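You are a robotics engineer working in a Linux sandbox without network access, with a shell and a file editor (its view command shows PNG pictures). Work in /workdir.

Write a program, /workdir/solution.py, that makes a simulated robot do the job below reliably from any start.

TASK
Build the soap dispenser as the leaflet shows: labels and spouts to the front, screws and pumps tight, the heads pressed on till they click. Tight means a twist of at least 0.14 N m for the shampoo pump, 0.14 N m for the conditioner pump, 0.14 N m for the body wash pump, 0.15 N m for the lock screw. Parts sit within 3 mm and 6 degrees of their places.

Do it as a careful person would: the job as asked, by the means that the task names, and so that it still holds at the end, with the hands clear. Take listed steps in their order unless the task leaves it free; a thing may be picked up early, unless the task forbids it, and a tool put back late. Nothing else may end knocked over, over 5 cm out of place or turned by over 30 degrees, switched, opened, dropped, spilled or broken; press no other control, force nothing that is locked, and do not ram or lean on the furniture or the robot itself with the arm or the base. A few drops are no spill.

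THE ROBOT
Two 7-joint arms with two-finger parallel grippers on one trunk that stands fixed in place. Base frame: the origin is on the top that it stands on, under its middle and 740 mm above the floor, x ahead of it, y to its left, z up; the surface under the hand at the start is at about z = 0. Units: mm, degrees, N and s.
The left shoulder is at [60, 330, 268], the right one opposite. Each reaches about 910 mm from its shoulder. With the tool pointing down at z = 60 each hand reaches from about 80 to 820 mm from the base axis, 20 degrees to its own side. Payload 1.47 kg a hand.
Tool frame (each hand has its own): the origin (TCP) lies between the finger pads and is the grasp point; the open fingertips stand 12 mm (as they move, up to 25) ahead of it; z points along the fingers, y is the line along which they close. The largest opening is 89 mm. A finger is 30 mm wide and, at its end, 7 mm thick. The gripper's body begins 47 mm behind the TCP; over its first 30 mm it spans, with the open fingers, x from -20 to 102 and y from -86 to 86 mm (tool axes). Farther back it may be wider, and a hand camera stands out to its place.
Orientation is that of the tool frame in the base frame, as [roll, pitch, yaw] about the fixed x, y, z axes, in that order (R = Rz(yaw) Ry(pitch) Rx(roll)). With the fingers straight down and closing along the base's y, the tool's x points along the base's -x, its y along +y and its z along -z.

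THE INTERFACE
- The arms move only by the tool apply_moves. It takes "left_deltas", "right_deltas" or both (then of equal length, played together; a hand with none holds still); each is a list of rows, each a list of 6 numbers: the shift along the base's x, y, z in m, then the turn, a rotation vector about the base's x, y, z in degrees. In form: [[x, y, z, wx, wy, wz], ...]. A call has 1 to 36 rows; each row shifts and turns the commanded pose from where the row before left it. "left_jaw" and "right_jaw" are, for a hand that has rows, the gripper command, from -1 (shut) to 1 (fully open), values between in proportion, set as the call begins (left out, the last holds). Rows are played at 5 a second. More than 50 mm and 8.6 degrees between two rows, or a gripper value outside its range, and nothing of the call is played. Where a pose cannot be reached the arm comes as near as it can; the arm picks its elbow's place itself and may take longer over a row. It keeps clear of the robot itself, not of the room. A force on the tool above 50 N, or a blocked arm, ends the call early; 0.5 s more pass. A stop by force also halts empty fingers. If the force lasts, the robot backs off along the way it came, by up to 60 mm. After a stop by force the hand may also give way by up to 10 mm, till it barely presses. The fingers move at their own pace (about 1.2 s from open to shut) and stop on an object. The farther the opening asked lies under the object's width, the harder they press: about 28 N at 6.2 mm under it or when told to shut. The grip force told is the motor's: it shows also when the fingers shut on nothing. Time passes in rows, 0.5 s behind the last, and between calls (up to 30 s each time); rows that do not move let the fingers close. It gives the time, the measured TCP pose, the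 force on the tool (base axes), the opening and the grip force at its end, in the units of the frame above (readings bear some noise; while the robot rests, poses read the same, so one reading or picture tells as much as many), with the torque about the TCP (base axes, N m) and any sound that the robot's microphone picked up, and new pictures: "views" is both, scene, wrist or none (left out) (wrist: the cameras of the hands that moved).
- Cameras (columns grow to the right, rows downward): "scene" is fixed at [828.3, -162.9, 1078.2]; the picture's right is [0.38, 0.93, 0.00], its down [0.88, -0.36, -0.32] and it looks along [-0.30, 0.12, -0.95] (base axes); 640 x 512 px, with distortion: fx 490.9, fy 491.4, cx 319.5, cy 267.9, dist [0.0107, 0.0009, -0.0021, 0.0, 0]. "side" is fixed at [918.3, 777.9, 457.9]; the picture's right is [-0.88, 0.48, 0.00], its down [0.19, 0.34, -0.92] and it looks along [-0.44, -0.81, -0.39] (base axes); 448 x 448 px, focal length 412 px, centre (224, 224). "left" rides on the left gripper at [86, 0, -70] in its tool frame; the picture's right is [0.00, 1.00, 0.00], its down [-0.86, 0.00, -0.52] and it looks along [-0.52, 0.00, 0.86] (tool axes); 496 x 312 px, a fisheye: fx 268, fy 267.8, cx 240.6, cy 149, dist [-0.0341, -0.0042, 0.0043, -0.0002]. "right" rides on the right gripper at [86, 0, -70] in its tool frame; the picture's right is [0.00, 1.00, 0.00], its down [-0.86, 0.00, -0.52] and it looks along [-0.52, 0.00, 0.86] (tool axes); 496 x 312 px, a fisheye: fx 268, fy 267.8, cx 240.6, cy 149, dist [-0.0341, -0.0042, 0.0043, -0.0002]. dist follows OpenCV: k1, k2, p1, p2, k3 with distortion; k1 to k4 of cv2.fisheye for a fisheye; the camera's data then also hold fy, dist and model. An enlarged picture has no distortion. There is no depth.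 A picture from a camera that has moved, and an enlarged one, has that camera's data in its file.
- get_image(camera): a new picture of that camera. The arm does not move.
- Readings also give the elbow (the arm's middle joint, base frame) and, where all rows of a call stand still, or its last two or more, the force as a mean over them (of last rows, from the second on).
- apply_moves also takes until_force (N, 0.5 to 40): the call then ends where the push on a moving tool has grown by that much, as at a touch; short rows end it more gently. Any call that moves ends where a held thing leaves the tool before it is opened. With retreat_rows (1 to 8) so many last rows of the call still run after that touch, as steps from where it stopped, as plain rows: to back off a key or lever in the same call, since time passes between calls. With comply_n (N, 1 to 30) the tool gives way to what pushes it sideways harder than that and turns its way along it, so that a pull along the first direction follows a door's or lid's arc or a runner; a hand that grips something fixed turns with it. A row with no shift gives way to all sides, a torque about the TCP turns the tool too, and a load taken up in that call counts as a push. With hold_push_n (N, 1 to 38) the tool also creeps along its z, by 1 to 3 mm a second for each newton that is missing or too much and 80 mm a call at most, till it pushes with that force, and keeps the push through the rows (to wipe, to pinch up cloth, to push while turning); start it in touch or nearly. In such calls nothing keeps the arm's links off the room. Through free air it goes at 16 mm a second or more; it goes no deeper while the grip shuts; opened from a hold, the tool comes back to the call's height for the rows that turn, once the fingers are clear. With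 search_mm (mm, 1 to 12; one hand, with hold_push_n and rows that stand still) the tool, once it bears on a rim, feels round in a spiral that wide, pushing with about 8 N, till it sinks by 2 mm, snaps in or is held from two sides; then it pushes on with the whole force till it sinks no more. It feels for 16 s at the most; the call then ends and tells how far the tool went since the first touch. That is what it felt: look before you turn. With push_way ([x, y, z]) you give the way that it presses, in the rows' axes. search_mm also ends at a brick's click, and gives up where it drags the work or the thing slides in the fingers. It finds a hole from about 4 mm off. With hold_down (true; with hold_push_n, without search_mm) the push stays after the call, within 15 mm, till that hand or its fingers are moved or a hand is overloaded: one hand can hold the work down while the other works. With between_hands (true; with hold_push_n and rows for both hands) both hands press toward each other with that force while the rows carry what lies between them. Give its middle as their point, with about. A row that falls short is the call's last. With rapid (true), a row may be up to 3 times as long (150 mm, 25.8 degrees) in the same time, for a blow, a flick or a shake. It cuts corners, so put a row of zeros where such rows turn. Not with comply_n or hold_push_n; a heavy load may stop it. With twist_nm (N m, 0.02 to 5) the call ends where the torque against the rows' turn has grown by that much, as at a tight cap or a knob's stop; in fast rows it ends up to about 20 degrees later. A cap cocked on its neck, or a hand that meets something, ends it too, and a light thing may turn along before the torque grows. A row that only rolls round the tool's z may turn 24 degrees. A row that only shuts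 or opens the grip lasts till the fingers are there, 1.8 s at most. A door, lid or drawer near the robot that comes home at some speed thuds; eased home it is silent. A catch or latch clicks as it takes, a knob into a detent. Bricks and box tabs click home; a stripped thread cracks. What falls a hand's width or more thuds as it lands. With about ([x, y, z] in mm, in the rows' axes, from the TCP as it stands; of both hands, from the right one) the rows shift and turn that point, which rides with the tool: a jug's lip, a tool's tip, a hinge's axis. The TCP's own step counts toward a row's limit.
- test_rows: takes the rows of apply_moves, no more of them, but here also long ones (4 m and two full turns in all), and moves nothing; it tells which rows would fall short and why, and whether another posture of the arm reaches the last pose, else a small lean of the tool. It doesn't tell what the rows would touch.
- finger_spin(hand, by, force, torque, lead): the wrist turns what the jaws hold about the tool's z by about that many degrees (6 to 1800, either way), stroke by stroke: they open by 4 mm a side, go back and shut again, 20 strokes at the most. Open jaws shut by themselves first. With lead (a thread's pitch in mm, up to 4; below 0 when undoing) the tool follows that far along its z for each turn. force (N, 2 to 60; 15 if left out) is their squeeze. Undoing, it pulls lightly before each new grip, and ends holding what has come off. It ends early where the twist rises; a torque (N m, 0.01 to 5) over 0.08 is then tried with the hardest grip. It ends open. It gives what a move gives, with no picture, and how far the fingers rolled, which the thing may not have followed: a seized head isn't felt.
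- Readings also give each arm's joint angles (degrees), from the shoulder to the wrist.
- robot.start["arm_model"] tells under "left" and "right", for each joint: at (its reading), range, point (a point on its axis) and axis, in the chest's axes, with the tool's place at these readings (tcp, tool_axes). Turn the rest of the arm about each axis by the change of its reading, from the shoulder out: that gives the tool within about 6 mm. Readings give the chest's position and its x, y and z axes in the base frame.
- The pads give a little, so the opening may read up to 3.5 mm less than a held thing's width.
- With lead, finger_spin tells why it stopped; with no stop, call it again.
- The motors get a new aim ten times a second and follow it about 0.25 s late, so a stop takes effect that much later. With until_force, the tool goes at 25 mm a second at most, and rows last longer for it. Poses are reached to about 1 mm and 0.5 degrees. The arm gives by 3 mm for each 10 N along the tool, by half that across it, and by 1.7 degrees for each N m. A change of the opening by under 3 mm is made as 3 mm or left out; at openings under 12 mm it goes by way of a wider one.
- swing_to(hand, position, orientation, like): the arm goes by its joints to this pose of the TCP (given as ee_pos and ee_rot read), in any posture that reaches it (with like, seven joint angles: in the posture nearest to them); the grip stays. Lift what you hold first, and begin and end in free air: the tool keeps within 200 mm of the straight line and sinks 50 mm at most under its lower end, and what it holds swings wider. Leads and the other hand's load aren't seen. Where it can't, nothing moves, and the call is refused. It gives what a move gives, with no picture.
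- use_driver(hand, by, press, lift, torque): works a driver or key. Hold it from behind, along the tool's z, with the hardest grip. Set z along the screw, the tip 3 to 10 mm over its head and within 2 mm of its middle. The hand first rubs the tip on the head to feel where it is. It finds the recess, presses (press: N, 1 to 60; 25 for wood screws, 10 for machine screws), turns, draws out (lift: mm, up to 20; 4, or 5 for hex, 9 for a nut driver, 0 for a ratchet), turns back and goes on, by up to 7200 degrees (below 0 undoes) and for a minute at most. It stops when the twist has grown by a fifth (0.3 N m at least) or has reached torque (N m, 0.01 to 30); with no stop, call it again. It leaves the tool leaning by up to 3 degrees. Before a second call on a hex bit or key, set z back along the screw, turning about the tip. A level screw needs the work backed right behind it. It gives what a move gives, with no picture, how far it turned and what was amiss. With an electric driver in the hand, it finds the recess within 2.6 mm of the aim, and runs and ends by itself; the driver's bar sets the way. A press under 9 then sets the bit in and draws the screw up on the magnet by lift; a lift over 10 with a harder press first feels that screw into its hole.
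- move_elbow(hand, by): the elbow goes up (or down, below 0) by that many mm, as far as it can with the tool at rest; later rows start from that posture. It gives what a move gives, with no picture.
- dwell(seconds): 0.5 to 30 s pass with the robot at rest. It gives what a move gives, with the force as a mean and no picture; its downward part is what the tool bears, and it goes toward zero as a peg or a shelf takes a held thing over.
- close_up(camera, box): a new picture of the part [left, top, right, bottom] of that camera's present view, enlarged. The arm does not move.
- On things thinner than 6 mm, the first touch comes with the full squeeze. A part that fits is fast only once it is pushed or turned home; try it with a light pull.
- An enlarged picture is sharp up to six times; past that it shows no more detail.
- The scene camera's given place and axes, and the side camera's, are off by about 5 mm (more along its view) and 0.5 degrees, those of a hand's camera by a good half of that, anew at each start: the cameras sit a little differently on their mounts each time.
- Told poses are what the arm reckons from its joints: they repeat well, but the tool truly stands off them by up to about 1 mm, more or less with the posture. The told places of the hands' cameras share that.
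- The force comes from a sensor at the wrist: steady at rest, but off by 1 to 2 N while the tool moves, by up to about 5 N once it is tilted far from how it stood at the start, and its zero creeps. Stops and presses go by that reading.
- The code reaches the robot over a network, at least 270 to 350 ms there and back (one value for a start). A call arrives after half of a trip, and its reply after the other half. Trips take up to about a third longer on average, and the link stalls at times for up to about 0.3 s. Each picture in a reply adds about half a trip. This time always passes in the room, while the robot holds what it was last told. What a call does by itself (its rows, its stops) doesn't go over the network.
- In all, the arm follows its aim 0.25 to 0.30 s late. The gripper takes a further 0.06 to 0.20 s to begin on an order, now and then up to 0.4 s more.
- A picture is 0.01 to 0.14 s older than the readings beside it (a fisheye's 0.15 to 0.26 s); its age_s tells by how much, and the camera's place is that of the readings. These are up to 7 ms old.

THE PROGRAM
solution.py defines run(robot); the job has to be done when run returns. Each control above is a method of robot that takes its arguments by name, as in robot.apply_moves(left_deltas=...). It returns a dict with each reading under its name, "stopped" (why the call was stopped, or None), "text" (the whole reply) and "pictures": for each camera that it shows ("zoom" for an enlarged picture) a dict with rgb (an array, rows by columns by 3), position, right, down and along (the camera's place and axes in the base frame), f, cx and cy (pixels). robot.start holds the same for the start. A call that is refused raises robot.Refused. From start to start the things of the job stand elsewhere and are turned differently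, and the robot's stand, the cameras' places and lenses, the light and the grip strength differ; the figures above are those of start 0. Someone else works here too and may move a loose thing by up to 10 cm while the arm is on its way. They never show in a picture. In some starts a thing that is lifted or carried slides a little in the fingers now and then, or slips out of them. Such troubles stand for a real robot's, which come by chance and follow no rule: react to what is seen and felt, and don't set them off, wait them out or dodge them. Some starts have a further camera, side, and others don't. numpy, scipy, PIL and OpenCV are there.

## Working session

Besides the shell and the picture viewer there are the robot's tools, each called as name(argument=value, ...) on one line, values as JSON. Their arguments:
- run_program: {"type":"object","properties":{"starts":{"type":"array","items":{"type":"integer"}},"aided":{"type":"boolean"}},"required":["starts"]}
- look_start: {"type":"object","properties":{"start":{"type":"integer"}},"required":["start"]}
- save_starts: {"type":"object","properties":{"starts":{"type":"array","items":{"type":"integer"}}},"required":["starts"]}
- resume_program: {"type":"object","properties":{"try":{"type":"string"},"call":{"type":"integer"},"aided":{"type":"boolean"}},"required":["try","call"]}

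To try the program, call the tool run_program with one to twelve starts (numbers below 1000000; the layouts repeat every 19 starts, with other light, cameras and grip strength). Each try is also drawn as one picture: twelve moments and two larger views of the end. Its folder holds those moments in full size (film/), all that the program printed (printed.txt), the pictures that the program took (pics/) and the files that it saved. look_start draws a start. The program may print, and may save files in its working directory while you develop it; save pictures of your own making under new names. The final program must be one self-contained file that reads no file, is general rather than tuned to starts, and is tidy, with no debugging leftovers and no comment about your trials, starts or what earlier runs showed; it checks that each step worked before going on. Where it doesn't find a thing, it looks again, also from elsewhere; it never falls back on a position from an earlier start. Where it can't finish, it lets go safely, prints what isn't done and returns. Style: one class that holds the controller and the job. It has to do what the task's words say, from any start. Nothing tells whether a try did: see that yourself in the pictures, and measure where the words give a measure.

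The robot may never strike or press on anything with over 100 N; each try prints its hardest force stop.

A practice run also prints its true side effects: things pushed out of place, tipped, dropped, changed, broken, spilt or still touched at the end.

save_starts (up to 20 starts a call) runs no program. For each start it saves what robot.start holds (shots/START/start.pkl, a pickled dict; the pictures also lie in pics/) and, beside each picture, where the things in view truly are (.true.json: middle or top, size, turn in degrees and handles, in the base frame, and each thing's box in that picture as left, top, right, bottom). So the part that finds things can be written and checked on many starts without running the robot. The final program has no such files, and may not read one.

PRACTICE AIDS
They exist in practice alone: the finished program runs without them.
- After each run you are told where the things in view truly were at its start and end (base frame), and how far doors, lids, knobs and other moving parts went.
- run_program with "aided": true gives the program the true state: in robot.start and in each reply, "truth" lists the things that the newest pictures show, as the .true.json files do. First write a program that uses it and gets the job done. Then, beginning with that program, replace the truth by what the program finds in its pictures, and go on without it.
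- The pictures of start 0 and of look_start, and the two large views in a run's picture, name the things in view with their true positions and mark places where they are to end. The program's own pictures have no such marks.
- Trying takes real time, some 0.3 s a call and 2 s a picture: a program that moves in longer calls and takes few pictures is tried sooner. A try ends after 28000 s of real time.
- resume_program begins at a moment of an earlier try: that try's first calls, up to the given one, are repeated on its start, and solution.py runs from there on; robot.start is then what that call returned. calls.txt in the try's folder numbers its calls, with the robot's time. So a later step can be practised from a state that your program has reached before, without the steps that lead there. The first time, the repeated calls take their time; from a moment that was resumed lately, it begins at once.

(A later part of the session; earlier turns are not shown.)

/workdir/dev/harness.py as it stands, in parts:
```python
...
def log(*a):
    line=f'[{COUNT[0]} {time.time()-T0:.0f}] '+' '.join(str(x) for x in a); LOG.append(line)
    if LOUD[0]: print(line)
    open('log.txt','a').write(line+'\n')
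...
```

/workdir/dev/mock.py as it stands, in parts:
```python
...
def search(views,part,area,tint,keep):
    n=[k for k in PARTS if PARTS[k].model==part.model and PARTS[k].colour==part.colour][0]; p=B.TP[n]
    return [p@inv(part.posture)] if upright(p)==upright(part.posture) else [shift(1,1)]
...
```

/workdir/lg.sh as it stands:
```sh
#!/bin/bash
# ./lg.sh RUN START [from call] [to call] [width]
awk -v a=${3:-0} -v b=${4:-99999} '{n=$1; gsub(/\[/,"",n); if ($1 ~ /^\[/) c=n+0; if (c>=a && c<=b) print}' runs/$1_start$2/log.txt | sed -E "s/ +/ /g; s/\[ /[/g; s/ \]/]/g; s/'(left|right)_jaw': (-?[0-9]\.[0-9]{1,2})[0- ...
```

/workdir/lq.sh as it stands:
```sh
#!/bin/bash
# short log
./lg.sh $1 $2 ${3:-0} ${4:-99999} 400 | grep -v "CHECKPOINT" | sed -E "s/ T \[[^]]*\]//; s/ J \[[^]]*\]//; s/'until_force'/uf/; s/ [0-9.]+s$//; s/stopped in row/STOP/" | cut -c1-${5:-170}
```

```bash
cd /workdir; ./lq.sh 019 164 343 352 200; echo; ./lq.sh 019 165 376 393 200
```

```text
343 TRUE hex key [644.0, 386.0, 60.0] 88.0 tilt 0
343 l 2 {uf: 3} t888 [644.1 387.2 126.7] y88 l0.0 F [0.2 -0.5 0.8] gap 17.9 28.1 STOP 2 ( 
344 l 3 {jaw -0.37} t890 [644.1 387.2 126.6] y88 l0.0 F [0.4 -0.4 0.4] gap 28.1 0.0 
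345 TRUE hex key [644.0, 387.0, 60.0] 88.0 tilt 0
345 l 4 t892 [644.2 387.6 171.9] y88 l0.1 F [0.5 -0.7 0.4] gap 28.1 0.1 
345 STEP orange head t892
345 PLAN orange head left w22 take 0.0 lean 0 wound -3 cost 0.2 
346 TRUE shampoo pump head [475.0, 421.0, 13.0] 137.0 tilt 0
346 l 17 {jaw -0.28} t896 [512.4 333. 70.2] y-2 l0.2 F [0.5 -0.5 0.4] gap 31.9 0.0 
347 fit53 orange head [505.21 331.36 4. 2.56 0.] d [0.11 -2.44 0. 0. 0. 4.78] score 0.26
348 l 10 t900 [542.1 305.3 94.3] y-55 l0.2 F [0.5 -0.5 0.3] gap 31.9 0.0 
350 l 17 t906 [542. 362.7 96.1] y56 l0.2 F [0.5 -0.5 0.2] gap 31.9 0.0 
351 examined [514.37 345.24 0.55 -5.48 6.32] 0.14
351 fit54 examined [514.66 345.47 0.29 -5.51 4.87] d [9. 12.02 -3.71 -0.05 4.87 -3.29] score 0.12
351 FAILED orange head the orange head is not where it should be

376 moved 0.7
376 fit59 held green head [420.11 421.68 184.54 -1.08 0.29] d [0.04 0.37 -0. 0. -0. -0.62] score 0.72
377 TRUE conditioner pump head [437.0, 421.0, 173.0] 90.0 tilt 1
377 l 3 t966 [418.2 420.8 193.7] y-0 l0.3 F [-0.1 0.1 0.3] gap 22.0 27.4 
378 TRUE conditioner pump head [437.0, 421.0, 163.0] 90.0 tilt 1
378 l 3 {uf: 4.0} t967 [418.5 420.8 183.9] y-0 l0.3 F [-0.3 0.1 0.] gap 22.0 28.0 
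379 TRUE conditioner pump head [438.0, 421.0, 163.0] 90.0 tilt 1
379 moved 0.4
379 fit60 held green head [418.83 420.76 154.6 -0.49 0.26] d [-0.13 0.21 0. -0. 0. -0.53] score 0.87
379 fit61 green pump [418.99 420.65 11. 89.76 0.] d [0.06 0.13 0. 0. 0. 0.] score 0.79
380 TRUE conditioner pump head [437.0, 426.0, 163.0] 90.0 tilt 0
380 l 4 t970 [418.9 426. 183.9] y-0 l0.2 F [-0.1 -0.3 0.1] gap 22.0 27.5 
381 TRUE conditioner pump head [438.0, 427.0, 159.0] 89.0 tilt 0
381 l 18 {uf: 3} t972 [419.2 426.3 179.8] y-0 l0.2 F [-0.6 -0.3 0.3] gap 22.0 28.9 STOP 7 ( 
381 rim 10.9
382 TRUE conditioner pump head [437.0, 426.0, 162.0] 89.0 tilt 0
382 l 1 t974 [418.5 425.6 182.8] y-0 l0.2 F [-0.3 -0.4 -0.2] gap 22.0 27.7 
383 TRUE conditioner pump head [437.0, 421.0, 162.0] 90.0 tilt 1
383 l 4 t975 [418.5 420.5 182.6] y-0 l0.4 F [0. 0. -0.2] gap 22.0 28.1 
384 TRUE conditioner pump head [438.0, 421.0, 157.0] 90.0 tilt 1
384 l 17 {uf: 3} t978 [419. 420.6 177.8] y-0 l0.4 F [-0.2 -0.3 0.7] gap 22.0 28.8 STOP 8 ( 
384 short green head [0. 0.] 8.9
385 TRUE conditioner pump head [438.0, 421.0, 156.0] 90.0 tilt 1
385 l 31 {uf: 8} t980 [418.9 420.6 177.1] y-0 l0.4 F [-0.6 -0.2 1.2] gap 22.0 28.0 STOP 6 ( 
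385 click 8 None
385 PRESSED mode 2 False 8.2
386 TRUE conditioner pump head [502.0, 349.0, 24.0] 77.0 tilt 90
386 TRUE body wash pump head [512.0, 338.0, 13.0] 96.0 tilt 0
386 l 3 {jaw -0.28} t982 [418.9 420.6 177.] y-0 l0.4 F [-0.1 0. -0.3] gap 31.9 0.1 {'heard': 'thud'}
387 l 4 t984 [418.3 420.2 221.6] y-0 l0.4 F [0. -0.4 -0.3] gap 31.9 0.1 
388 fit62 green head [421.88 423.74 139.29 4.89 0.] d [2.88 3.11 -0.71 0. 0. 5.13] score 0.27
388 seated green head 0.27 [0. 0. 0. 0. 0. -0.]
389 l 9 t988 [463.2 398.4 231.4] y-41 l0.4 F [-0.2 -0.2 0.1] gap 31.9 0.0 
391 l 17 t993 [449.1 452.4 231.6] y69 l0.2 F [-0.4 -0.2 -0.3] gap 31.9 0.1 
392 examined [408.12 410.21 140.39 -5.45 6.25] 0.33
392 fit63 examined [408.15 408.78 140.22 -4.76 3.99] d [-10.79 -11.92 0.22 0.02 3.99 -4.52] score 0.32
392 FAILED green head the green head is not where it should be
```

```bash
cd /workdir; ./lq.sh 019 153 346 368 180 | grep -v "fit\|moved"; echo; ./lq.sh 019 158 124 145 180 | grep -v "fit\|moved"
```

```text
347 TRUE shampoo pump head [413.0, 300.0, 172.0] 89.0 tilt 0
347 l 3 t889 [401.6 300.6 192.4] y-2 l0.2 F [0.3 0. 0.1] gap 21.9 27.5 
348 TRUE shampoo pump head [413.0, 301.0, 162.0] 89.0 tilt 0
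348 l 3 {uf: 4.0} t891 [401.9 300.9 183.] y-2 l0.2 F [0. 0. -0.2] gap 21.9 28.0 
350 TRUE shampoo pump head [412.0, 307.0, 162.0] 89.0 tilt 1
350 l 5 t894 [399.9 307. 182.9] y-2 l0.3 F [0.3 0. 0.] gap 21.9 28.0 
351 TRUE shampoo pump head [412.0, 307.0, 159.0] 89.0 tilt 1
351 l 18 {uf: 3} t896 [400.1 307. 179.9] y-2 l0.3 F [0.3 -0.1 0.8] gap 21.9 27.7 STOP 6 ( 
351 rim 11.0
352 TRUE shampoo pump head [412.0, 307.0, 162.0] 89.0 tilt 1
352 l 1 t897 [400.5 307.3 183.2] y-2 l0.3 F [0.3 0. -0.2] gap 21.9 27.2 
353 TRUE shampoo pump head [412.0, 301.0, 162.0] 89.0 tilt 1
353 l 4 t899 [400.8 301.7 182.8] y-2 l0.3 F [0.2 0.1 0.] gap 21.9 27.4 
354 TRUE shampoo pump [395.0, 302.0, 81.0] 88.0 tilt 0
354 TRUE shampoo pump head [412.0, 302.0, 157.0] 89.0 tilt 1
354 l 17 {uf: 3} t901 [400.6 301.8 178.] y-2 l0.3 F [0.1 -0.3 0.3] gap 21.9 28.1 STOP 7 ( 
354 short orange head [0. 0.] 9.1
355 TRUE shampoo pump [395.0, 302.0, 80.0] 88.0 tilt 0
355 TRUE shampoo pump head [414.0, 302.0, 151.0] 89.0 tilt 8
355 l 14 {uf: 28} t905 [405.6 301.5 158.9] y-2 l0.7 F [-3.4 0.1 24.3] gap 21.6 27.4 
355 PRESSED mode 1 False -10.0
356 TRUE shampoo pump [395.0, 302.0, 81.0] 88.0 tilt 0
356 l 3 {jaw -0.28} t907 [405.3 301.5 158.9] y-2 l0.7 F [0.3 -0.1 -0.4] gap 31.6 0.0 
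357 l 4 t909 [400.7 302.1 189.9] y-2 l0.1 F [0.4 0. 0.1] gap 31.6 0.0 
358 seated orange head 0.82 [1.6 -0.71 4.29 0. 0. 1.27]
359 l 5 {jaw -0.73} t912 [393. 302.6 218.8] y-5 l0.2 F [0.7 0.1 -0.2] gap 11.6 0.1 
360 l 5 t914 [392.7 302.1 193.4] y-5 l0.2 F [0.4 -0.1 -0.1] gap 11.6 0.1 
361 TRUE shampoo pump head [414.0, 301.0, 150.0] 89.0 tilt 10
361 TRUE body wash pump head [486.0, 274.0, 13.0] 88.0 tilt 0
361 TRUE screw [([609.0, 336.0, 16.0], 0)]
361 l 31 {uf: 32} t919 [396.3 301.8 187.8] y-5 l0.4 F [-0.4 -0.1 1.8] gap 11.6 0.1 STOP 20 
361 click 32 None
362 TRUE shampoo pump [396.0, 302.0, 81.0] 88.0 tilt 0
362 l 6 t921 [393. 302.2 218.] y-5 l0.2 F [0.4 -0.2 -0.2] gap 11.6 0.0 
363 seated orange head 0.78 [1.52 -0.2 3.11 0. 0. 0.22]
364 l 5 {jaw -0.73} t924 [394.3 302.1 219.] y-5 l0.3 F [0.1 0.2 -0.2] gap 11.6 0.0 
365 l 5 t926 [394.1 302. 193.7] y-5 l0.3 F [0.2 -0.2 0.1] gap 11.6 0.0 
366 TRUE drip grid [552.0, 256.0, 16.0] 88.0 tilt 0
366 TRUE shampoo pump [395.0, 301.0, 81.0] 88.0 tilt 2
366 TRUE shampoo pump head [415.0, 301.0, 150.0] 89.0 tilt 11
366 l 31 {uf: 40} t932 [399.4 301.6 188.1] y-5 l1.1 F [-1. 0.2 3.7] gap 6.0 0.0 STOP 24 
366 click 40 None
367 TRUE shampoo pump [396.0, 301.0, 81.0] 88.0 tilt 0
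367 TRUE shampoo pump head [414.0, 301.0, 150.0] 89.0 tilt 9
367 l 6 t934 [392.4 302.7 217.4] y-5 l0.2 F [0.4 0. 0.2] gap 12.1 0.1 
368 seated orange head 0.76 [2.15 -1.04 2.76 0. 0. 1.19]
368 HEAD 1 False
368 STEP green head t934
368 PLAN green head left w22 take 0.0 lean 0 wound 12 cost 0.2 

124 TRUE shampoo pump head [442.0, 304.0, 174.0] 88.0 tilt 0
124 l 3 t399 [430.6 303.6 193.7] y-3 l0.3 F [-0.2 -0.2 -0.4] gap 22.1 27.6 
125 TRUE shampoo pump head [442.0, 303.0, 164.0] 88.0 tilt 0
125 l 3 {uf: 4.0} t401 [430.6 303.5 183.5] y-3 l0.3 F [0. -0.1 -0.5] gap 22.1 28.4 
127 TRUE shampoo pump head [443.0, 309.0, 164.0] 88.0 tilt 0
127 l 5 t404 [431.8 309.5 183.5] y-3 l0.1 F [0.2 -0.3 -0.5] gap 22.1 27.9 
128 TRUE shampoo pump head [444.0, 310.0, 159.0] 88.0 tilt 0
128 l 18 {uf: 3} t407 [432.3 309.7 178.4] y-3 l0.1 F [0.2 -0.6 0.1] gap 22.1 28.0 STOP 9 ( 
128 rim 9.5
129 TRUE shampoo pump head [444.0, 310.0, 162.0] 88.0 tilt 0
129 l 1 t408 [432.1 309.6 181.4] y-3 l0.1 F [0.3 -0.1 -0.5] gap 22.1 27.5 
130 TRUE shampoo pump head [442.0, 304.0, 162.0] 88.0 tilt 0
130 l 4 t410 [430.1 304.6 181.3] y-3 l0.1 F [0.2 -0.2 -0.7] gap 22.1 27.7 
131 TRUE shampoo pump head [442.0, 304.0, 157.0] 88.0 tilt 0
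131 l 16 {uf: 3} t412 [430.9 304.1 176.6] y-3 l0.1 F [-0.2 0. 0.1] gap 22.1 28.3 STOP 7 ( 
131 short orange head [0. 0.] 7.7
132 TRUE shampoo pump [426.0, 304.0, 80.0] 87.0 tilt 0
132 TRUE shampoo pump head [445.0, 304.0, 151.0] 89.0 tilt 10
132 TRUE conditioner pump head [513.0, 215.0, 13.0] 87.0 tilt 0
132 l 31 {uf: 30} t419 [435.8 303.6 159.] y-3 l0.6 F [0.1 -0.2 0.4] gap 21.4 28.6 STOP 31 
132 click 30 None
132 PRESSED mode 0 False -9.9
133 TRUE shampoo pump [426.0, 304.0, 81.0] 87.0 tilt 0
133 l 3 {jaw -0.28} t421 [435.8 303.6 159.] y-3 l0.6 F [-0.1 0. -0.4] gap 31.7 0.0 
134 l 4 t423 [435. 303.8 203.7] y-3 l0.7 F [-0.2 -0.3 -0.7] gap 31.7 0.1 
135 seated orange head 0.79 [0.56 -0.66 2.63 0. 0. 1.67]
136 l 5 {jaw -0.73} t427 [425.5 304.1 218.7] y-4 l0.2 F [0.2 -0.2 -0.6] gap 11.6 0.1 
137 l 5 t428 [425. 304.3 193.8] y-4 l0.2 F [0.4 0.1 -0.7] gap 11.6 0.0 
138 TRUE drip grid [582.0, 256.0, 16.0] 87.0 tilt 0
138 TRUE shampoo pump [427.0, 304.0, 81.0] 86.0 tilt 0
138 l 31 {uf: 32} t433 [428.4 304.3 188.9] y-4 l0.6 F [-0.5 -0.3 1.] gap 11.6 0.2 STOP 20 
138 click 32 None
139 TRUE shampoo pump [426.0, 304.0, 81.0] 86.0 tilt 0
139 l 5 t435 [423.6 304.6 217.8] y-4 l0.1 F [0. -0.4 -0.7] gap 11.6 0.2 
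140 seated orange head 0.75 [1.04 -0.78 2.74 0. 0. 1.15]
141 l 5 {jaw -0.73} t438 [425.2 304.2 217.8] y-4 l0.1 F [-0.1 -0.2 -0.5] gap 11.6 0.0 
142 l 5 t440 [425. 304.2 193.1] y-4 l0.1 F [-0.1 -0.1 -0.5] gap 11.6 0.0 
143 l 31 {uf: 40} t446 [429.1 304.1 188.9] y-4 l0.6 F [-2.1 0.1 4.] gap 5.9 0.0 STOP 23 
143 click 40 None
144 TRUE shampoo pump [427.0, 304.0, 81.0] 88.0 tilt 0
144 TRUE shampoo pump head [445.0, 303.0, 151.0] 89.0 tilt 9
144 l 5 t448 [423.9 304.6 217.1] y-4 l0.0 F [-0.2 0.2 -0.5] gap 11.9 0.1 
145 seated orange head 0.79 [2.13 -1.21 4. 0. 0. 1.8]
145 HEAD 0 False
145 STEP green head t448
145 PLAN green head left w22 take 0.0 lean 0 wound 10 cost 0.2 
```

```bash
cd /workdir; python3 - <<'E'
import re,glob,numpy as np
for f in sorted(glob.glob('runs/01[2-9]_*/log.txt')):
    L=open(f).read().split('\n'); prev=None; last=None; tr=''
    for l in L:
        m=re.search(r"\] +([lr]) (\d+) (\{.*?\})? ?t\d+ \[ *([-\d.]+) +([-\d.]+) +([-\d.]+) *\] y(-?\d+) l([\d.]+) F \[(.*?)\].*?J (\[.*?\])(.*)",l)
        if 'TRUE' in l and 'head' in l: tr=l.split('head')[1]
        if m:
            p=np.array([float(m[i]) for i in(4,5,6)]); o=m[3] or ''
            u=re.search(r"until_force': (\d+)\}",o)
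            if u and int(u[1])>=20 and prev is not None:
                sh=np.array([60,330 if m[1]=='l' else -330]); r=prev[:2]-sh; R=np.linalg.norm(r); e=r/R; d=p-prev
                print(f[5:17],m[1],u[1],'R%d'%R,'z%d'%prev[2],'rad %.1f tan %.1f dz %.1f'%(d[:2]@e,d[1]*e[0]-d[0]*e[1],d[2]),'l',m[8],'Fz',m[9].split()[-1],re.search(r'gap ([\d.]+)',l)[1],'SNAP' if 'snap' in m[11] else '', 'stop' if 'stopped' in m[11] else '',tr[-8:])
            prev=p
E
```

```text
012_start3/l l 20 R412 z188 rad 3.3 tan 0.3 dz -0.5 l 1.2 Fz 0.9 22.0  stop 0 tilt 1
012_start3/l l 30 R415 z187 rad 4.0 tan -0.7 dz -3.5 l 1.1 Fz 21.7 22.0    tilt 15
014_start65/ l 28 R442 z200 rad 5.3 tan -0.2 dz -9.7 l 1.9 Fz -0.2 0.0 SNAP stop 0 tilt 1
014_start66/ l 28 R521 z199 rad 1.5 tan -0.2 dz -9.4 l 0.3 Fz 2.9 0.0 SNAP stop 0 tilt 1
014_start66/ l 28 R584 z199 rad 1.3 tan -0.9 dz -7.2 l 0.4 Fz 1.4 0.0  stop 0 tilt 5
014_start66/ l 38 R583 z199 rad 1.0 tan 0.3 dz -8.9 l 0.6 Fz 2.3 0.0 SNAP stop 0 tilt 6
014_start75/ l 28 R637 z199 rad 3.9 tan -1.1 dz -9.5 l 1.1 Fz 2.4 0.0 SNAP stop 0 tilt 1
014_start75/ r 28 R536 z200 rad 5.4 tan 0.4 dz -9.6 l 1.4 Fz 1.7 0.0 SNAP stop 0 tilt 1
015_start85/ l 28 R523 z200 rad 5.2 tan 0.2 dz -10.4 l 2.0 Fz 0.8 0.0 SNAP stop 0 tilt 2
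015_start88/ l 28 R567 z200 rad 4.5 tan -0.6 dz -9.7 l 2.3 Fz 1.9 0.0 SNAP stop 0 tilt 1
015_start88/ l 28 R630 z199 rad 3.1 tan 0.1 dz -8.6 l 1.9 Fz 1.9 0.0 SNAP stop 0 tilt 0
015_start92/ l 28 R558 z200 rad 5.3 tan -0.2 dz -9.7 l 2.3 Fz 1. 0.0 SNAP stop 0 tilt 2
015_start92/ l 28 R589 z201 rad 5.0 tan 0.6 dz -10.3 l 2.4 Fz 1.3 0.0 SNAP stop 0 tilt 2
018_start135 l 28 R495 z200 rad 0.9 tan -0.1 dz -10.1 l 0.5 Fz 1.6 0.0 SNAP stop 0 tilt 1
018_start135 l 28 R523 z199 rad 1.3 tan 0.3 dz -10.1 l 0.4 Fz 1.3 0.0 SNAP stop 0 tilt 0
018_start135 l 28 R558 z199 rad 1.1 tan 0.1 dz -9.5 l 0.5 Fz 1.7 0.0 SNAP stop 0 tilt 1
018_start136 l 28 R409 z199 rad 1.1 tan 0.5 dz -9.4 l 0.5 Fz 1.8 0.0 SNAP stop 0 tilt 2
018_start136 l 28 R456 z199 rad 3.6 tan -1.5 dz -6.5 l 9.9 Fz 2.3 0.0  stop  tilt 10
018_start136 l 35 R457 z199 rad 1.6 tan 0.3 dz -5.1 l 10.0 Fz 2.6 0.0  stop  tilt 10
018_start136 l 40 R457 z199 rad 1.4 tan -0.3 dz -5.5 l 10.1 Fz 2.6 0.0  stop  tilt 10
018_start136 l 28 R453 z200 rad 1.2 tan 0.2 dz -10.2 l 0.6 Fz 0.9 0.0 SNAP stop 0 tilt 1
018_start136 l 28 R501 z200 rad 0.7 tan -0.1 dz -9.9 l 0.2 Fz 1. 0.0 SNAP stop 0 tilt 1
018_start140 l 28 R617 z199 rad 1.8 tan 0.8 dz -20.6 l 10.4 Fz 19.5 0.0   0 tilt 0
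018_start140 l 35 R617 z199 rad 1.6 tan 0.8 dz -20.3 l 10.4 Fz 18.1 0.0   0 tilt 0
018_start140 l 40 R618 z199 rad 0.8 tan 0.6 dz -20.0 l 9.8 Fz 19.5 0.0   0 tilt 0
018_start140 r 28 R527 z200 rad 0.7 tan 0.3 dz -10.8 l 0.2 Fz 0.4 0.0 SNAP stop 0 tilt 1
018_start141 l 28 R504 z201 rad 1.2 tan -0.1 dz -10.9 l 0.1 Fz 1.7 0.0 SNAP stop 0 tilt 3
018_start141 l 28 R442 z200 rad 3.6 tan 0.5 dz -6.0 l 0.7 Fz 1.6 0.0  stop 0 tilt 8
018_start141 l 35 R442 z199 rad 1.1 tan 0.3 dz -4.8 l 0.1 Fz 1.6 0.0  stop 0 tilt 7
018_start141 l 40 R442 z199 rad 1.7 tan 0.4 dz -5.7 l 0.2 Fz 1. 0.0  stop 0 tilt 7
018_start142 l 28 R642 z199 rad 4.2 tan -0.1 dz -6.6 l 1.3 Fz -0.3 0.0 SNAP stop 0 tilt 5
018_start142 l 28 R518 z200 rad 3.7 tan 0.3 dz -5.7 l 0.7 Fz 1.1 0.0  stop 0 tilt 8
018_start142 l 35 R518 z199 rad 2.0 tan 0.4 dz -4.8 l 0.7 Fz 2.7 0.0  stop 0 tilt 9
018_start142 l 40 R517 z200 rad 0.7 tan -0.1 dz -5.9 l 0.4 Fz 1.4 0.0  stop 0 tilt 7
018_start143 l 28 R615 z200 rad 1.1 tan -0.6 dz -9.9 l 0.3 Fz 1.5 0.0 SNAP stop 0 tilt 1
018_start143 l 28 R656 z200 rad 2.3 tan -3.5 dz -5.9 l 10.4 Fz 3.2 0.0  stop  tilt 11
018_start143 l 35 R657 z198 rad 0.6 tan 0.0 dz -3.7 l 10.2 Fz 3.8 0.0  stop  tilt 10
018_start143 l 40 R657 z200 rad 1.6 tan -0.9 dz -6.3 l 10.5 Fz 35.5 0.0    tilt 13
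018_start143 l 28 R701 z199 rad 1.2 tan -1.8 dz -5.5 l 10.2 Fz 2.7 0.0  stop 0 tilt 9
018_start143 l 35 R702 z199 rad 1.9 tan -0.3 dz -5.9 l 11.2 Fz 32.2 0.0    tilt 12
018_start143 l 40 R702 z199 rad 1.8 tan -0.1 dz -7.4 l 10.1 Fz 32.5 0.0    tilt 10
018_start148 r 28 R531 z200 rad 3.5 tan -0.6 dz -6.4 l 0.9 Fz 2. 0.0  stop 0 tilt 4
018_start148 r 35 R532 z199 rad 1.0 tan 0.4 dz -9.3 l 0.4 Fz 2.6 0.0 SNAP stop 0 tilt 1
018_start148 l 28 R578 z200 rad 4.0 tan 0.3 dz -5.4 l 0.8 Fz 4.1 0.0  stop 0 tilt 8
018_start148 l 35 R579 z199 rad 1.3 tan 0.2 dz -4.6 l 0.5 Fz 3.6 0.0  stop 0 tilt 7
018_start148 l 40 R579 z200 rad 1.6 tan -0.1 dz -6.3 l 0.7 Fz 4.6 0.0  stop 0 tilt 6
018_start148 r 28 R470 z199 rad 3.1 tan -0.3 dz -18.2 l 0.5 Fz 1.6 0.0  stop tilt 165
018_start148 r 35 R470 z199 rad 3.1 tan -0.5 dz -19.0 l 0.9 Fz 27.1 0.0   tilt 165
018_start148 r 40 R471 z200 rad 2.7 tan -0.2 dz -19.5 l 0.2 Fz 28.2 0.0   tilt 165
018_start149 l 28 R566 z200 rad 1.5 tan -3.3 dz -5.5 l 10.7 Fz 3.3 0.0  stop  tilt 10
018_start149 l 35 R565 z198 rad 1.7 tan -0.7 dz -5.3 l 10.3 Fz -0.1 0.0  stop 0 tilt 8
018_start149 l 40 R565 z199 rad 2.8 tan -0.4 dz -7.4 l 10.6 Fz 2.3 0.0  stop 0 tilt 8
018_start150 l 28 R555 z200 rad 0.5 tan 0.5 dz -9.7 l 0.3 Fz 3.6 0.0 SNAP stop 0 tilt 0
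018_start151 r 28 R598 z200 rad 0.5 tan -0.2 dz -10.1 l 0.1 Fz 2. 0.0 SNAP stop 0 tilt 1
019_start153 l 28 R341 z178 rad 5.0 tan 0.1 dz -19.1 l 0.7 Fz 24.3 21.6   0 tilt 8
019_start153 l 32 R333 z193 rad 3.6 tan 0.0 dz -5.6 l 0.4 Fz 1.8 11.6  stop 0 tilt 0
019_start153 l 40 R335 z193 rad 5.3 tan 0.0 dz -5.6 l 1.1 Fz 3.7 6.0  stop  tilt 11
019_start153 l 32 R337 z193 rad 0.8 tan 0.4 dz -9.4 l 0.2 Fz 1.5 12.1 SNAP stop 0 tilt 2
019_start153 l 30 R345 z177 rad 1.3 tan 0.3 dz -10.2 l 9.8 Fz 0.6 21.6 SNAP stop 0 tilt 6
019_start156 l 28 R323 z176 rad 4.0 tan -0.3 dz -18.0 l 0.5 Fz -0.2 21.6 SNAP stop 0 tilt 6
019_start156 l 32 R329 z193 rad 1.6 tan -0.1 dz -8.8 l 0.3 Fz 1.7 11.9 SNAP stop 0 tilt 3
019_start156 l 30 R318 z176 rad 0.1 tan 0.0 dz -8.1 l 10.0 Fz -0.6 21.6 SNAP stop 0 tilt 1
019_start157 l 32 R329 z194 rad 1.6 tan 0.3 dz -9.7 l 0.5 Fz 1.9 11.9 SNAP stop 0 tilt 3
019_start158 l 30 R371 z176 rad 4.9 tan -0.2 dz -17.6 l 0.6 Fz 0.4 21.4  stop 0 tilt 0
019_start158 l 32 R365 z193 rad 3.4 tan 0.2 dz -4.9 l 0.6 Fz 1. 11.6  stop 0 tilt 0
019_start158 l 40 R365 z193 rad 4.1 tan 0.2 dz -4.2 l 0.6 Fz 4. 5.9  stop 0 tilt 0
019_start158 l 28 R375 z178 rad 4.3 tan -0.6 dz -19.2 l 0.7 Fz 23.9 21.4   0 tilt 8
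019_start158 l 32 R369 z193 rad 2.9 tan 0.1 dz -4.6 l 0.4 Fz 0.9 11.6  stop 0 tilt 0
019_start158 l 40 R369 z193 rad 3.9 tan -0.4 dz -5.0 l 0.9 Fz 1.4 6.3  stop 0 tilt 7
019_start159 l 28 R335 z177 rad 4.0 tan -0.1 dz -18.4 l 9.3 Fz 0.3 22.1 SNAP stop 0 tilt 7
019_start161 l 30 R383 z176 rad 4.0 tan 0.0 dz -17.5 l 0.4 Fz -0.1 21.6 SNAP stop 0 tilt 0
019_start161 l 32 R380 z193 rad 5.0 tan 0.0 dz -4.3 l 0.7 Fz 1.7 12.0  stop  tilt 10
019_start163 l 32 R368 z193 rad 0.8 tan 0.3 dz -9.9 l 0.2 Fz 2.7 12.0 SNAP stop 0 tilt 2
019_start163 l 30 R381 z177 rad 3.4 tan -0.5 dz -19.7 l 0.7 Fz 26.8 22.0 SNAP  0 tilt 0
019_start163 l 28 R373 z176 rad 0.6 tan 0.1 dz -7.7 l 10.4 Fz 0.2 21.7 SNAP stop 0 tilt 1
019_start164 l 28 R379 z176 rad 3.9 tan -0.4 dz -18.2 l 0.5 Fz 26.7 22.0 SNAP  0 tilt 2
019_start164 l 32 R377 z194 rad 1.2 tan -0.1 dz -10.2 l 0.4 Fz 2.2 12.2 SNAP stop 0 tilt 3
019_start165 l 28 R367 z177 rad 4.1 tan 0.2 dz -19.7 l 0.7 Fz 23.4 22.0 SNAP  0 tilt 5
```

```bash
cd /workdir; python3 - <<'E'
import re,glob,numpy as np
for f in sorted(glob.glob('runs/0[01]*_*/log.txt')):
    L=open(f).read().split('\n'); prev=None; show=0
    for l in L:
        m=re.search(r"^\[(\d+).*\] +([lr]) (\d+) (\{.*?\})? ?t\d+ \[ *([-\d.]+) +([-\d.]+) +([-\d.]+) *\] y(-?\d+) l([\d.]+) F \[(.*?)\] T \[(.*?)\].*?J (\[.*?\])(.*)",l)
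        if m:
            p=np.array([float(m[i]) for i in(5,6,7)]); o=m[4] or ''; F=np.array(m[10].split(),float); T=np.array(m[11].split(),float)
            if prev is not None and (F[2]>12 or show):
                sh=np.array([60,330 if m[2]=='l' else -330]); r=prev[0][:2]-sh; R=np.linalg.norm(r); e=r/R; d=p-prev[0]
                print(f[5:17],m[1],m[2],m[3],o[:44],'R%d'%R,'z%d'%prev[0][2],'rad %.1f tan %.1f dz %.1f'%(d[:2]@e,d[1]*e[0]-d[0]*e[1],d[2]),'l',prev[1],m[9],'Fr %.1f Fz %.1f Tt %.2f'%(F[:2]@e,F[2],T[1]*e[0]-T[0]*e[1]),m[12] if F[2]>12 else '','stop' if 'stopped' in m[13] else '')
                show=F[2]>12
            prev=p,m[9]
E
```

```text
012_start28/ 93 r 16  R401 z110 rad 91.8 tan 303.5 dz 52.1 l 0.1 1.1 Fr -0.4 Fz 31.2 Tt 0.46 [13, 27, 33, 97, -17, 60, 78] 
012_start28/ 94 r 3  R579 z163 rad 0.6 tan 0.2 dz -2.6 l 1.1 0.9 Fr -0.1 Fz 2.6 Tt 0.10  stop
012_start3/l 84 l 13 {'until_force': 30} R415 z187 rad 4.0 tan -0.7 dz -3.5 l 1.2 1.1 Fr -2.8 Fz 21.7 Tt 0.28 [22, -7, 15, 132, 1, 55, -45] 
012_start3/l 86 l 3 {'left_jaw': -0.2808988764044944} R419 z184 rad -0.1 tan 0.3 dz -0.4 l 1.1 1.0 Fr 0.7 Fz -0.2 Tt 0.10  
018_start140 504 l 31 {'until_force': 28} R617 z199 rad 1.8 tan 0.8 dz -20.6 l 9.9 10.4 Fr -8.1 Fz 19.5 Tt -0.01 [30, 26, 3, 93, 7, 54, 129] 
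018_start140 505 l 5  R619 z179 rad -2.9 tan -1.1 dz 31.2 l 10.4 9.9 Fr -0.7 Fz -0.6 Tt -0.13  
018_start140 508 l 31 {'until_force': 35} R617 z199 rad 1.6 tan 0.8 dz -20.3 l 9.9 10.4 Fr -8.1 Fz 18.1 Tt -0.00 [30, 26, 3, 93, 7, 54, 129] 
018_start140 509 l 5  R619 z179 rad -2.7 tan -1.9 dz 31.6 l 10.4 9.3 Fr -0.5 Fz -0.6 Tt -0.11  
018_start140 512 l 31 {'until_force': 40} R618 z199 rad 0.8 tan 0.6 dz -20.0 l 9.3 9.8 Fr -10.0 Fz 19.5 Tt 0.02 [31, 26, 3, 92, 7, 55, 130] 
018_start140 513 l 5  R619 z179 rad -1.9 tan -0.7 dz 31.1 l 9.8 9.1 Fr -0.7 Fz -0.6 Tt -0.14  
018_start143 537 l 31 {'until_force': 40} R657 z200 rad 1.6 tan -0.9 dz -6.3 l 9.8 10.5 Fr -13.5 Fz 35.5 Tt 0.42 [22, 39, 29, 73, -29, 69, -102] 
018_start143 538 l 4  R659 z193 rad -4.6 tan 1.9 dz 3.0 l 10.5 9.2 Fr 0.1 Fz 0.3 Tt 0.03  
018_start143 608 l 31 {'until_force': 35} R702 z199 rad 1.9 tan -0.3 dz -5.9 l 10.2 11.2 Fr -10.1 Fz 32.2 Tt 0.31 [24, 52, 41, 58, -41, 75, -112] 
018_start143 609 l 4  R704 z193 rad -4.2 tan 0.1 dz 3.4 l 11.2 9.5 Fr -0.0 Fz -0.2 Tt 0.00  
018_start143 612 l 31 {'until_force': 40} R702 z199 rad 1.8 tan -0.1 dz -7.4 l 9.3 10.1 Fr -10.2 Fz 32.5 Tt 0.33 [25, 53, 40, 54, -40, 78, -113] 
018_start143 613 l 4  R703 z192 rad -3.2 tan -1.0 dz 4.3 l 10.1 9.0 Fr -0.2 Fz -0.6 Tt -0.03  
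018_start148 672 r 31 {'until_force': 35} R470 z199 rad 3.1 tan -0.5 dz -19.0 l 0.2 0.9 Fr -9.5 Fz 27.1 Tt -0.00 [12, 4, 20, 121, -2, 55, -21] 
018_start148 673 r 5  R474 z180 rad -5.8 tan 1.2 dz 29.8 l 0.9 0.4 Fr -0.6 Fz 0.0 Tt -0.15  
018_start148 676 r 31 {'until_force': 40} R471 z200 rad 2.7 tan -0.2 dz -19.5 l 0.4 0.2 Fr -13.1 Fz 28.2 Tt 0.08 [12, 4, 20, 120, -2, 56, -21] 
018_start148 677 r 5  R474 z180 rad -5.4 tan 0.9 dz 28.6 l 0.2 0.9 Fr -0.8 Fz -0.1 Tt -0.16  
019_start152 328 l 3  R544 z163 rad 7.1 tan 0.1 dz -1.1 l 0.1 0.4 Fr -2.9 Fz 28.8 Tt 0.53 [1, 19, -10, 104, 4, 57, 82] 
019_start152 329 l 3  R552 z161 rad -7.1 tan 3.0 dz -19.9 l 0.4 0.9 Fr -3.2 Fz 29.6 Tt 0.34 [2, 19, -10, 108, 4, 53, 83] 
019_start152 332 l 5 {'until_force': 8} R544 z142 rad -5.8 tan -2.4 dz 3.6 l 0.9 0.6 Fr 0.1 Fz -0.9 Tt 0.03  
019_start152 335 l 4  R545 z164 rad 2.3 tan 3.1 dz -23.0 l 0.3 0.5 Fr -4.1 Fz 13.9 Tt 0.38 [1, 20, -10, 106, 5, 54, 82] 
019_start152 336 l 1  R547 z141 rad 1.3 tan -1.5 dz -0.2 l 0.5 0.7 Fr -4.9 Fz 25.7 Tt 0.46 [2, 20, -10, 106, 4, 53, 83] 
019_start152 338 l 5 {'until_force': 8} R548 z141 rad -5.3 tan -0.5 dz 6.7 l 0.7 0.3 Fr 0.1 Fz -0.5 Tt 0.02  
019_start152 341 l 4  R545 z165 rad 1.0 tan 1.7 dz -24.1 l 0.4 0.2 Fr -3.8 Fz 12.4 Tt 0.39 [2, 20, -10, 106, 4, 54, 82] 
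019_start152 342 l 1  R546 z140 rad 0.8 tan 0.1 dz -0.2 l 0.2 0.5 Fr -4.7 Fz 23.1 Tt 0.49 [2, 20, -10, 106, 5, 54, 82] 
019_start153 355 l 14 {'until_force': 28} R341 z178 rad 5.0 tan 0.1 dz -19.1 l 0.3 0.7 Fr -3.4 Fz 24.3 Tt 0.30 [3, -19, 1, 148, 0, 50, 2] 
019_start153 356 l 3 {'left_jaw': -0.2808988764044944} R346 z158 rad -0.3 tan -0.0 dz 0.0 l 0.7 0.7 Fr 0.3 Fz -0.4 Tt 0.04  
019_start158 163 l 14 {'until_force': 28} R375 z178 rad 4.3 tan -0.6 dz -19.2 l 0.0 0.7 Fr -2.6 Fz 23.9 Tt 0.26 [7, -12, -11, 142, -3, 49, -5] 
019_start158 164 l 3 {'left_jaw': -0.2808988764044944} R379 z159 rad -0.2 tan 0.1 dz 0.0 l 0.7 0.6 Fr 0.1 Fz -0.6 Tt 0.01  
019_start163 402 l 31 {'until_force': 30} R381 z177 rad 3.4 tan -0.5 dz -19.7 l 0.3 0.7 Fr -4.2 Fz 26.8 Tt 0.37 [3, -12, -15, 141, -4, 49, -8] 
019_start163 403 l 3 {'left_jaw': -0.2808988764044944} R384 z158 rad -0.3 tan -0.0 dz 0.0 l 0.7 0.6 Fr 0.3 Fz 0.1 Tt 0.06  
019_start164 379 l 14 {'until_force': 28} R379 z176 rad 3.9 tan -0.4 dz -18.2 l 0.1 0.5 Fr -4.7 Fz 26.7 Tt 0.41 [3, -12, -7, 142, -2, 50, -4] 
019_start164 380 l 3 {'left_jaw': -0.2808988764044944} R383 z158 rad -0.2 tan -0.1 dz 0.0 l 0.5 0.5 Fr 0.5 Fz 0.3 Tt 0.07  
019_start165 364 l 14 {'until_force': 28} R367 z177 rad 4.1 tan 0.2 dz -19.7 l 0.2 0.7 Fr -3.9 Fz 23.4 Tt 0.17 [-4, -14, -1, 144, -1, 49, -5] 
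019_start165 365 l 3 {'left_jaw': -0.2808988764044944} R371 z158 rad 0.0 tan 0.0 dz 0.1 l 0.7 0.7 Fr -0.4 Fz -0.2 Tt -0.05  
019_start168 348 l 4  R586 z164 rad 4.4 tan 1.1 dz -11.8 l 0.7 0.9 Fr -5.8 Fz 26.3 Tt 0.56 [-1, 27, -14, 94, 7, 59, 74] 
019_start168 349 l 3  R590 z152 rad -1.8 tan -0.4 dz -16.3 l 0.9 1.6 Fr -2.4 Fz 28.9 Tt 0.20 [-1, 27, -14, 97, 7, 55, 73] 
019_start168 351 l 5 {'until_force': 8} R588 z136 rad -6.9 tan -1.7 dz 1.0 l 1.6 0.1 Fr 0.1 Fz -0.7 Tt -0.02  
019_start169 375 l 4  R606 z164 rad 2.8 tan -2.4 dz -14.2 l 0.4 0.3 Fr -5.7 Fz 23.5 Tt 0.56 [-7, 31, -8, 88, 5, 61, -91] 
019_start169 376 l 2  R608 z150 rad -0.7 tan 0.7 dz -15.0 l 0.3 1.0 Fr -3.2 Fz 25.0 Tt 0.19 [-7, 31, -8, 90, 6, 58, -91] 
```

```bash
cd /workdir; grep -n -A8 "def press_top\|def press(" runs/018_start143/solution.py | head -40; grep -n -B2 -A12 "until_force=30\|until_force=f" runs/012_start3/solution.py | tail -40; ./lg.sh 012 3 80 88 300 | cut -c1-220; ./lg.sh 018 143 535 539 300 | cut -c1-220
```

```text
937:    def press(self, hand, force):
938-        self.move(hand, shift(z=-34) @ self.tools[hand], step=1.2, until_force=force)
939-        self.note("click", force, self.state.get("heard"))
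940-
941-    def jaws(self, hand, opening):
942-        self.play(hand, np.zeros((3, 6)), opening)
943-
944-    def travel(self, hand, goal, opening=None, stay_high=False):
945-        """Goes to a pose over everything in the way, with the other arm aside."""
885-    def lower(self, hand, goal, force=4.0, step=1.5, beyond=2.0):
886-        """Goes down to a pose and a little farther, till it touches; gives how far above it that was."""
887:        self.move(hand, shift(z=-beyond) @ goal, step=step, rest=1, until_force=force)
888-        return self.reading(hand)[2, 3] - goal[2, 3]
889-
890-    def insert(self, hand, seat, depth, target="stand"):
891-        """Brings the held part over its seat (in the target's frame), and lowers it into it."""
892-        name, grip = self.held[hand]
893-        self.travel(hand, shift(z=depth + 35) @ self.pose_of(target) @ seat @ inv(grip))
894-        self.check_load(hand)
895-        pose, score = self.measure(hand, target, (3, 3, 0.5, 0, 0, 1 if target == "stand" else 0))
896-        if target == "stand":
897-            self.places["stand"] = pose
898-        goal = pose @ seat @ inv(self.held[hand][1])
899-        self.reach(hand, shift(z=depth + 30) @ goal, shift(z=depth + 4) @ goal, step=10, rest=1)
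--
1033-        hand,hold,st=b.plan('orange head',[seat]); b.take(h,'orange head',hold); b.insert(h,inv(b.pose_of('orange pump'))@st,0,'orange pump'); b.checkpoint('head over')
1034-        for f in(5,10,20,30):
1035:            b.move(h,shift(z=-16)@b.tools[h],step=1.5,until_force=f); b.look_at(h,HEAD,seat@shift(z=-8),12)
1036-        b.release(h); b.measure(h,'orange head',(2,2,6,0,0,5)); b.checkpoint('head')
1037-    elif sx==557:
1038-        quick(b,['left'],[]); S=b.places['stand']
1039-        for f in(4,8,14):
1040-            p=S@flat(-60,-75,0,90)@shift(z=3+25)@downward(90); b.travel(h,shift(z=30)@p,0); b.reach(h,p)
1041:            b.move(h,shift(*(S[:3,1]*25))@p,step=2,until_force=f); b.reach(h,p,shift(z=120)@p); b.measure(h,'stand',(15,15,0,0,0,6))
1042-    else:
1043-        b.survey(); b.checkpoint('survey')
1044-        b.mount('pan',both(shift(0,PAN_Y,PLATE)),3.3); b.checkpoint('pan')
1045-        b.mount('grid',both(shift(0,PAN_Y,PLATE+PAN_FLOOR)),10); b.checkpoint('grid')
1046-        for k,c in enumerate(COLOURS):
1047-            n=c+' flask'; front(b,n); b.mount(n,[shift((k-1)*POCKET_PITCH,POCKET_Y,PLATE)],10); b.checkpoint(n)
1048-        b.mount('yoke',both(shift(0,POCKET_Y,POST_TOP)),20); b.checkpoint('yoke')
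80 l 13 {'until_force': 10} t322 [387.5 79.9 188.2] y-82 l1.5 F [0.4 -0.7 0.6] T [0.14 0.08 -0.01] gap 22.0 28.4 J [22, -8, 15, 132, 1, 57, -45] stopped in row 6 ( 
82 TRUE shampoo flask [385.0, 79.0, 73.0] 9.0 tilt 0
82 TRUE shampoo pump [385.0, 79.0, 89.0] 92.0 tilt 0
82 TRUE shampoo pump head [393.0, 61.0, 167.0] 9.0 tilt 1
82 l 13 {'until_force': 20} t326 [390.3 78.2 187.7] y-82 l1.2 F [-0.2 -0.2 0.9] T [0.07 -0.01 -0.01] gap 22.0 28.1 J [22, -8, 15, 132, 1, 56, -45] stopped in row 10 
84 TRUE shampoo flask [386.0, 79.0, 73.0] 9.0 tilt 1
84 TRUE shampoo pump [387.0, 79.0, 89.0] 92.0 tilt 1
84 TRUE shampoo pump head [396.0, 58.0, 162.0] 11.0 tilt 15
84 l 13 {'until_force': 30} t330 [393. 75.2 184.2] y-82 l1.1 F [-2.8 1. 21.7] T [0.13 0.25 -0.02] gap 22.0 27.9 J [22, -7, 15, 132, 1, 55, -45] 
86 TRUE shampoo flask [385.0, 79.0, 73.0] 9.0 tilt 0
86 TRUE shampoo pump [385.0, 79.0, 89.0] 92.0 tilt 0
86 TRUE shampoo pump head [466.0, -65.0, 9.0] -145.0 tilt 180
86 l 3 {jaw -0.28} t333 [393.1 75.5 183.8] y-82 l1.0 F [0.2 -0.9 -0.2] T [0.14 0.02 -0.02] gap 32.0 0.1 J [22, -7, 15, 132, 1, 54, -45] {'heard': 'thud'}
87 l 5 t335 [389.7 77.9 216.3] y-82 l1.2 F [0.3 -0.8 -0.1] T [0.14 0.03 -0.02] gap 32.0 0.1 J [22, -10, 15, 129, 2, 61, -46] 
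88 l 3 t336 [393.2 75.9 228.8] y-82 l1.0 F [0.3 -0.5 -0.2] T [0.08 0.03 -0.02] gap 32.0 0.1 J [22, -10, 15, 127, 2, 62, -46] 
535 l 5 t1598 [572.7 -79.6 198.5] y202 l10.1 F [-0.4 -0.5 0.2] T [0.07 -0.05 0.02] gap 0.0 22.7 J [23, 39, 29, 72, -29, 72, -103] 
536 l 3 t1600 [573.6 -81.1 200.2] y202 l9.8 F [-0.6 -0.3 0.2] T [0.05 -0.08 0.01] gap 0.0 23.0 J [23, 39, 29, 72, -29, 72, -104] 
537 TRUE conditioner flask [578.0, -80.0, 73.0] -82.0 tilt 0
537 TRUE conditioner pump [578.0, -80.0, 87.0] 38.0 tilt 1
537 TRUE conditioner pump head [560.0, -84.0, 158.0] -80.0 tilt 13
537 l 31 {'until_force': 40} t1607 [574.3 -82.8 193.9] y202 l10.5 F [-9.9 9.3 35.5] T [0.4 0.22 0.08] gap 0.0 22.8 J [22, 39, 29, 73, -29, 69, -102] 
537 click 40 None
538 TRUE conditioner flask [577.0, -79.0, 73.0] -82.0 tilt 0
538 TRUE conditioner pump [577.0, -79.0, 88.0] 38.0 tilt 0
538 TRUE conditioner pump head [559.0, -83.0, 158.0] -81.0 tilt 9
538 l 4 t1608 [571.9 -78.4 196.9] y202 l9.2 F [-0.1 -0.3 0.3] T [0.06 -0.01 0.02] gap 0.0 22.5 J [23, 40, 29, 71, -28, 72, -104] 
539 fit118 green head [578.7 -78.98 147.02 -170.11 0.] d [-1.64 0.4 -0.48 0. 0. 2.32] score 0.78
539 seated green head 0.78 [-1.64 0.4 -0.48 0. 0. 2.32]
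539 FAILED the green head the green head does not click
```

```bash
cd /workdir; grep -n -A22 "def press_head" runs/018_start143/solution.py | head -40; grep -n "def press" runs/018_start143/solution.py; ./lg.sh 018 140 500 506 300 | cut -c1-220
```

```text
1682:    def press_head(self, colour):
1683-        """Presses a head on its pump with the spout to the front, if need be with the shut fingertips."""
1684-        name, pump = f"{colour} head", f"{colour} pump"
1685-        self.mounted[pump] = shift(*self.mounted[pump][:3, 3])
1686-        self.fetch(name, pump, flat(0, 0, STEM_TOP - SOCKET, -90))
1687-        self.clicked = False
1688-        self.insert(SOCKET)
1689-        self.press(self.load.hand, 18)
1690-        hand = self.release()
1691-        for force in (28, 35, 40):
1692-            if not self.clicked:
1693-                self.jaws(hand, 0)
1694-                tips = apply(self.tools[hand], [0, 0, fingertip(0)])
1695-                over = shift(*apply(self.pose_of(name), [0, 0, 18 + SOCKET]) - tips) @ self.tools[hand]
1696-                self.reach(hand, shift(z=10) @ over, over, step=10)
1697-                self.press(hand, force)
1698-                self.move(hand, shift(z=25) @ over, step=10, rest=0)
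1699-        self.confirm(hand, name)
1700-        if not self.clicked:
1701-            self.places[name] = self.places["stand"] @ self.mounted.pop(name)
1702-            raise Stuck(f"the {name} does not click")
1703-
1704-    def steps(self):
937:    def press(self, hand, force):
1682:    def press_head(self, colour):
500 TRUE shampoo pump head [510.0, 231.0, 13.0] -13.0 tilt 180
500 TRUE conditioner pump head [473.0, 228.0, 13.0] 142.0 tilt 0
500 l 3 {jaw -0.28} t1469 [566. -27. 181.4] y100 l9.9 F [-0.5 0.2 -0.5] T [-0.08 -0.07 0.01] gap 31.6 0.0 J [30, 26, 4, 92, 7, 56, 130] {'heard': 'thud'}
501 l 4 t1471 [565.5 -27.3 226.3] y100 l9.9 F [-0.5 -0.1 -0.4] T [-0.03 -0.08 0.02] gap 31.6 0.0 J [30, 24, 3, 87, 7, 62, 130] 
502 l 3 {jaw -1.0} t1473 [565.5 -27.3 226.] y100 l9.9 F [-0.9 0.1 -0.4] T [-0.08 -0.12 0.02] gap 0.0 22.7 J [30, 24, 3, 87, 7, 62, 130] 
503 l 5 t1474 [565.3 -25.6 199.9] y100 l9.9 F [-0.9 -0.2 -0.4] T [-0.03 -0.13 0.03] gap 0.0 22.5 J [30, 25, 3, 90, 7, 58, 130] 
504 TRUE shampoo flask [568.0, -29.0, 73.0] -156.0 tilt 0
504 TRUE shampoo pump [568.0, -29.0, 87.0] 51.0 tilt 1
504 l 31 {'until_force': 28} t1482 [567.2 -26. 179.3] y100 l10.4 F [-6.2 5.3 19.5] T [-0.04 0.01 -0.02] gap 0.0 22.1 J [30, 26, 3, 93, 7, 54, 129] 
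504 click 28 None
505 TRUE shampoo flask [567.0, -29.0, 73.0] -156.0 tilt 0
505 TRUE shampoo pump [567.0, -29.0, 88.0] 51.0 tilt 0
505 l 5 t1483 [564.2 -25.2 210.5] y100 l9.9 F [-0.8 0.1 -0.6] T [-0.06 -0.12 0.03] gap 0.0 22.5 J [30, 24, 3, 90, 7, 60, 130] 
506 l 3 {jaw -1.0} t1485 [564.2 -25.2 210.3] y100 l9.9 F [-0.8 0.2 -0.7] T [-0.09 -0.12 0.02] gap 0.0 22.8 J [30, 24, 3, 90, 7, 60, 130] 
```

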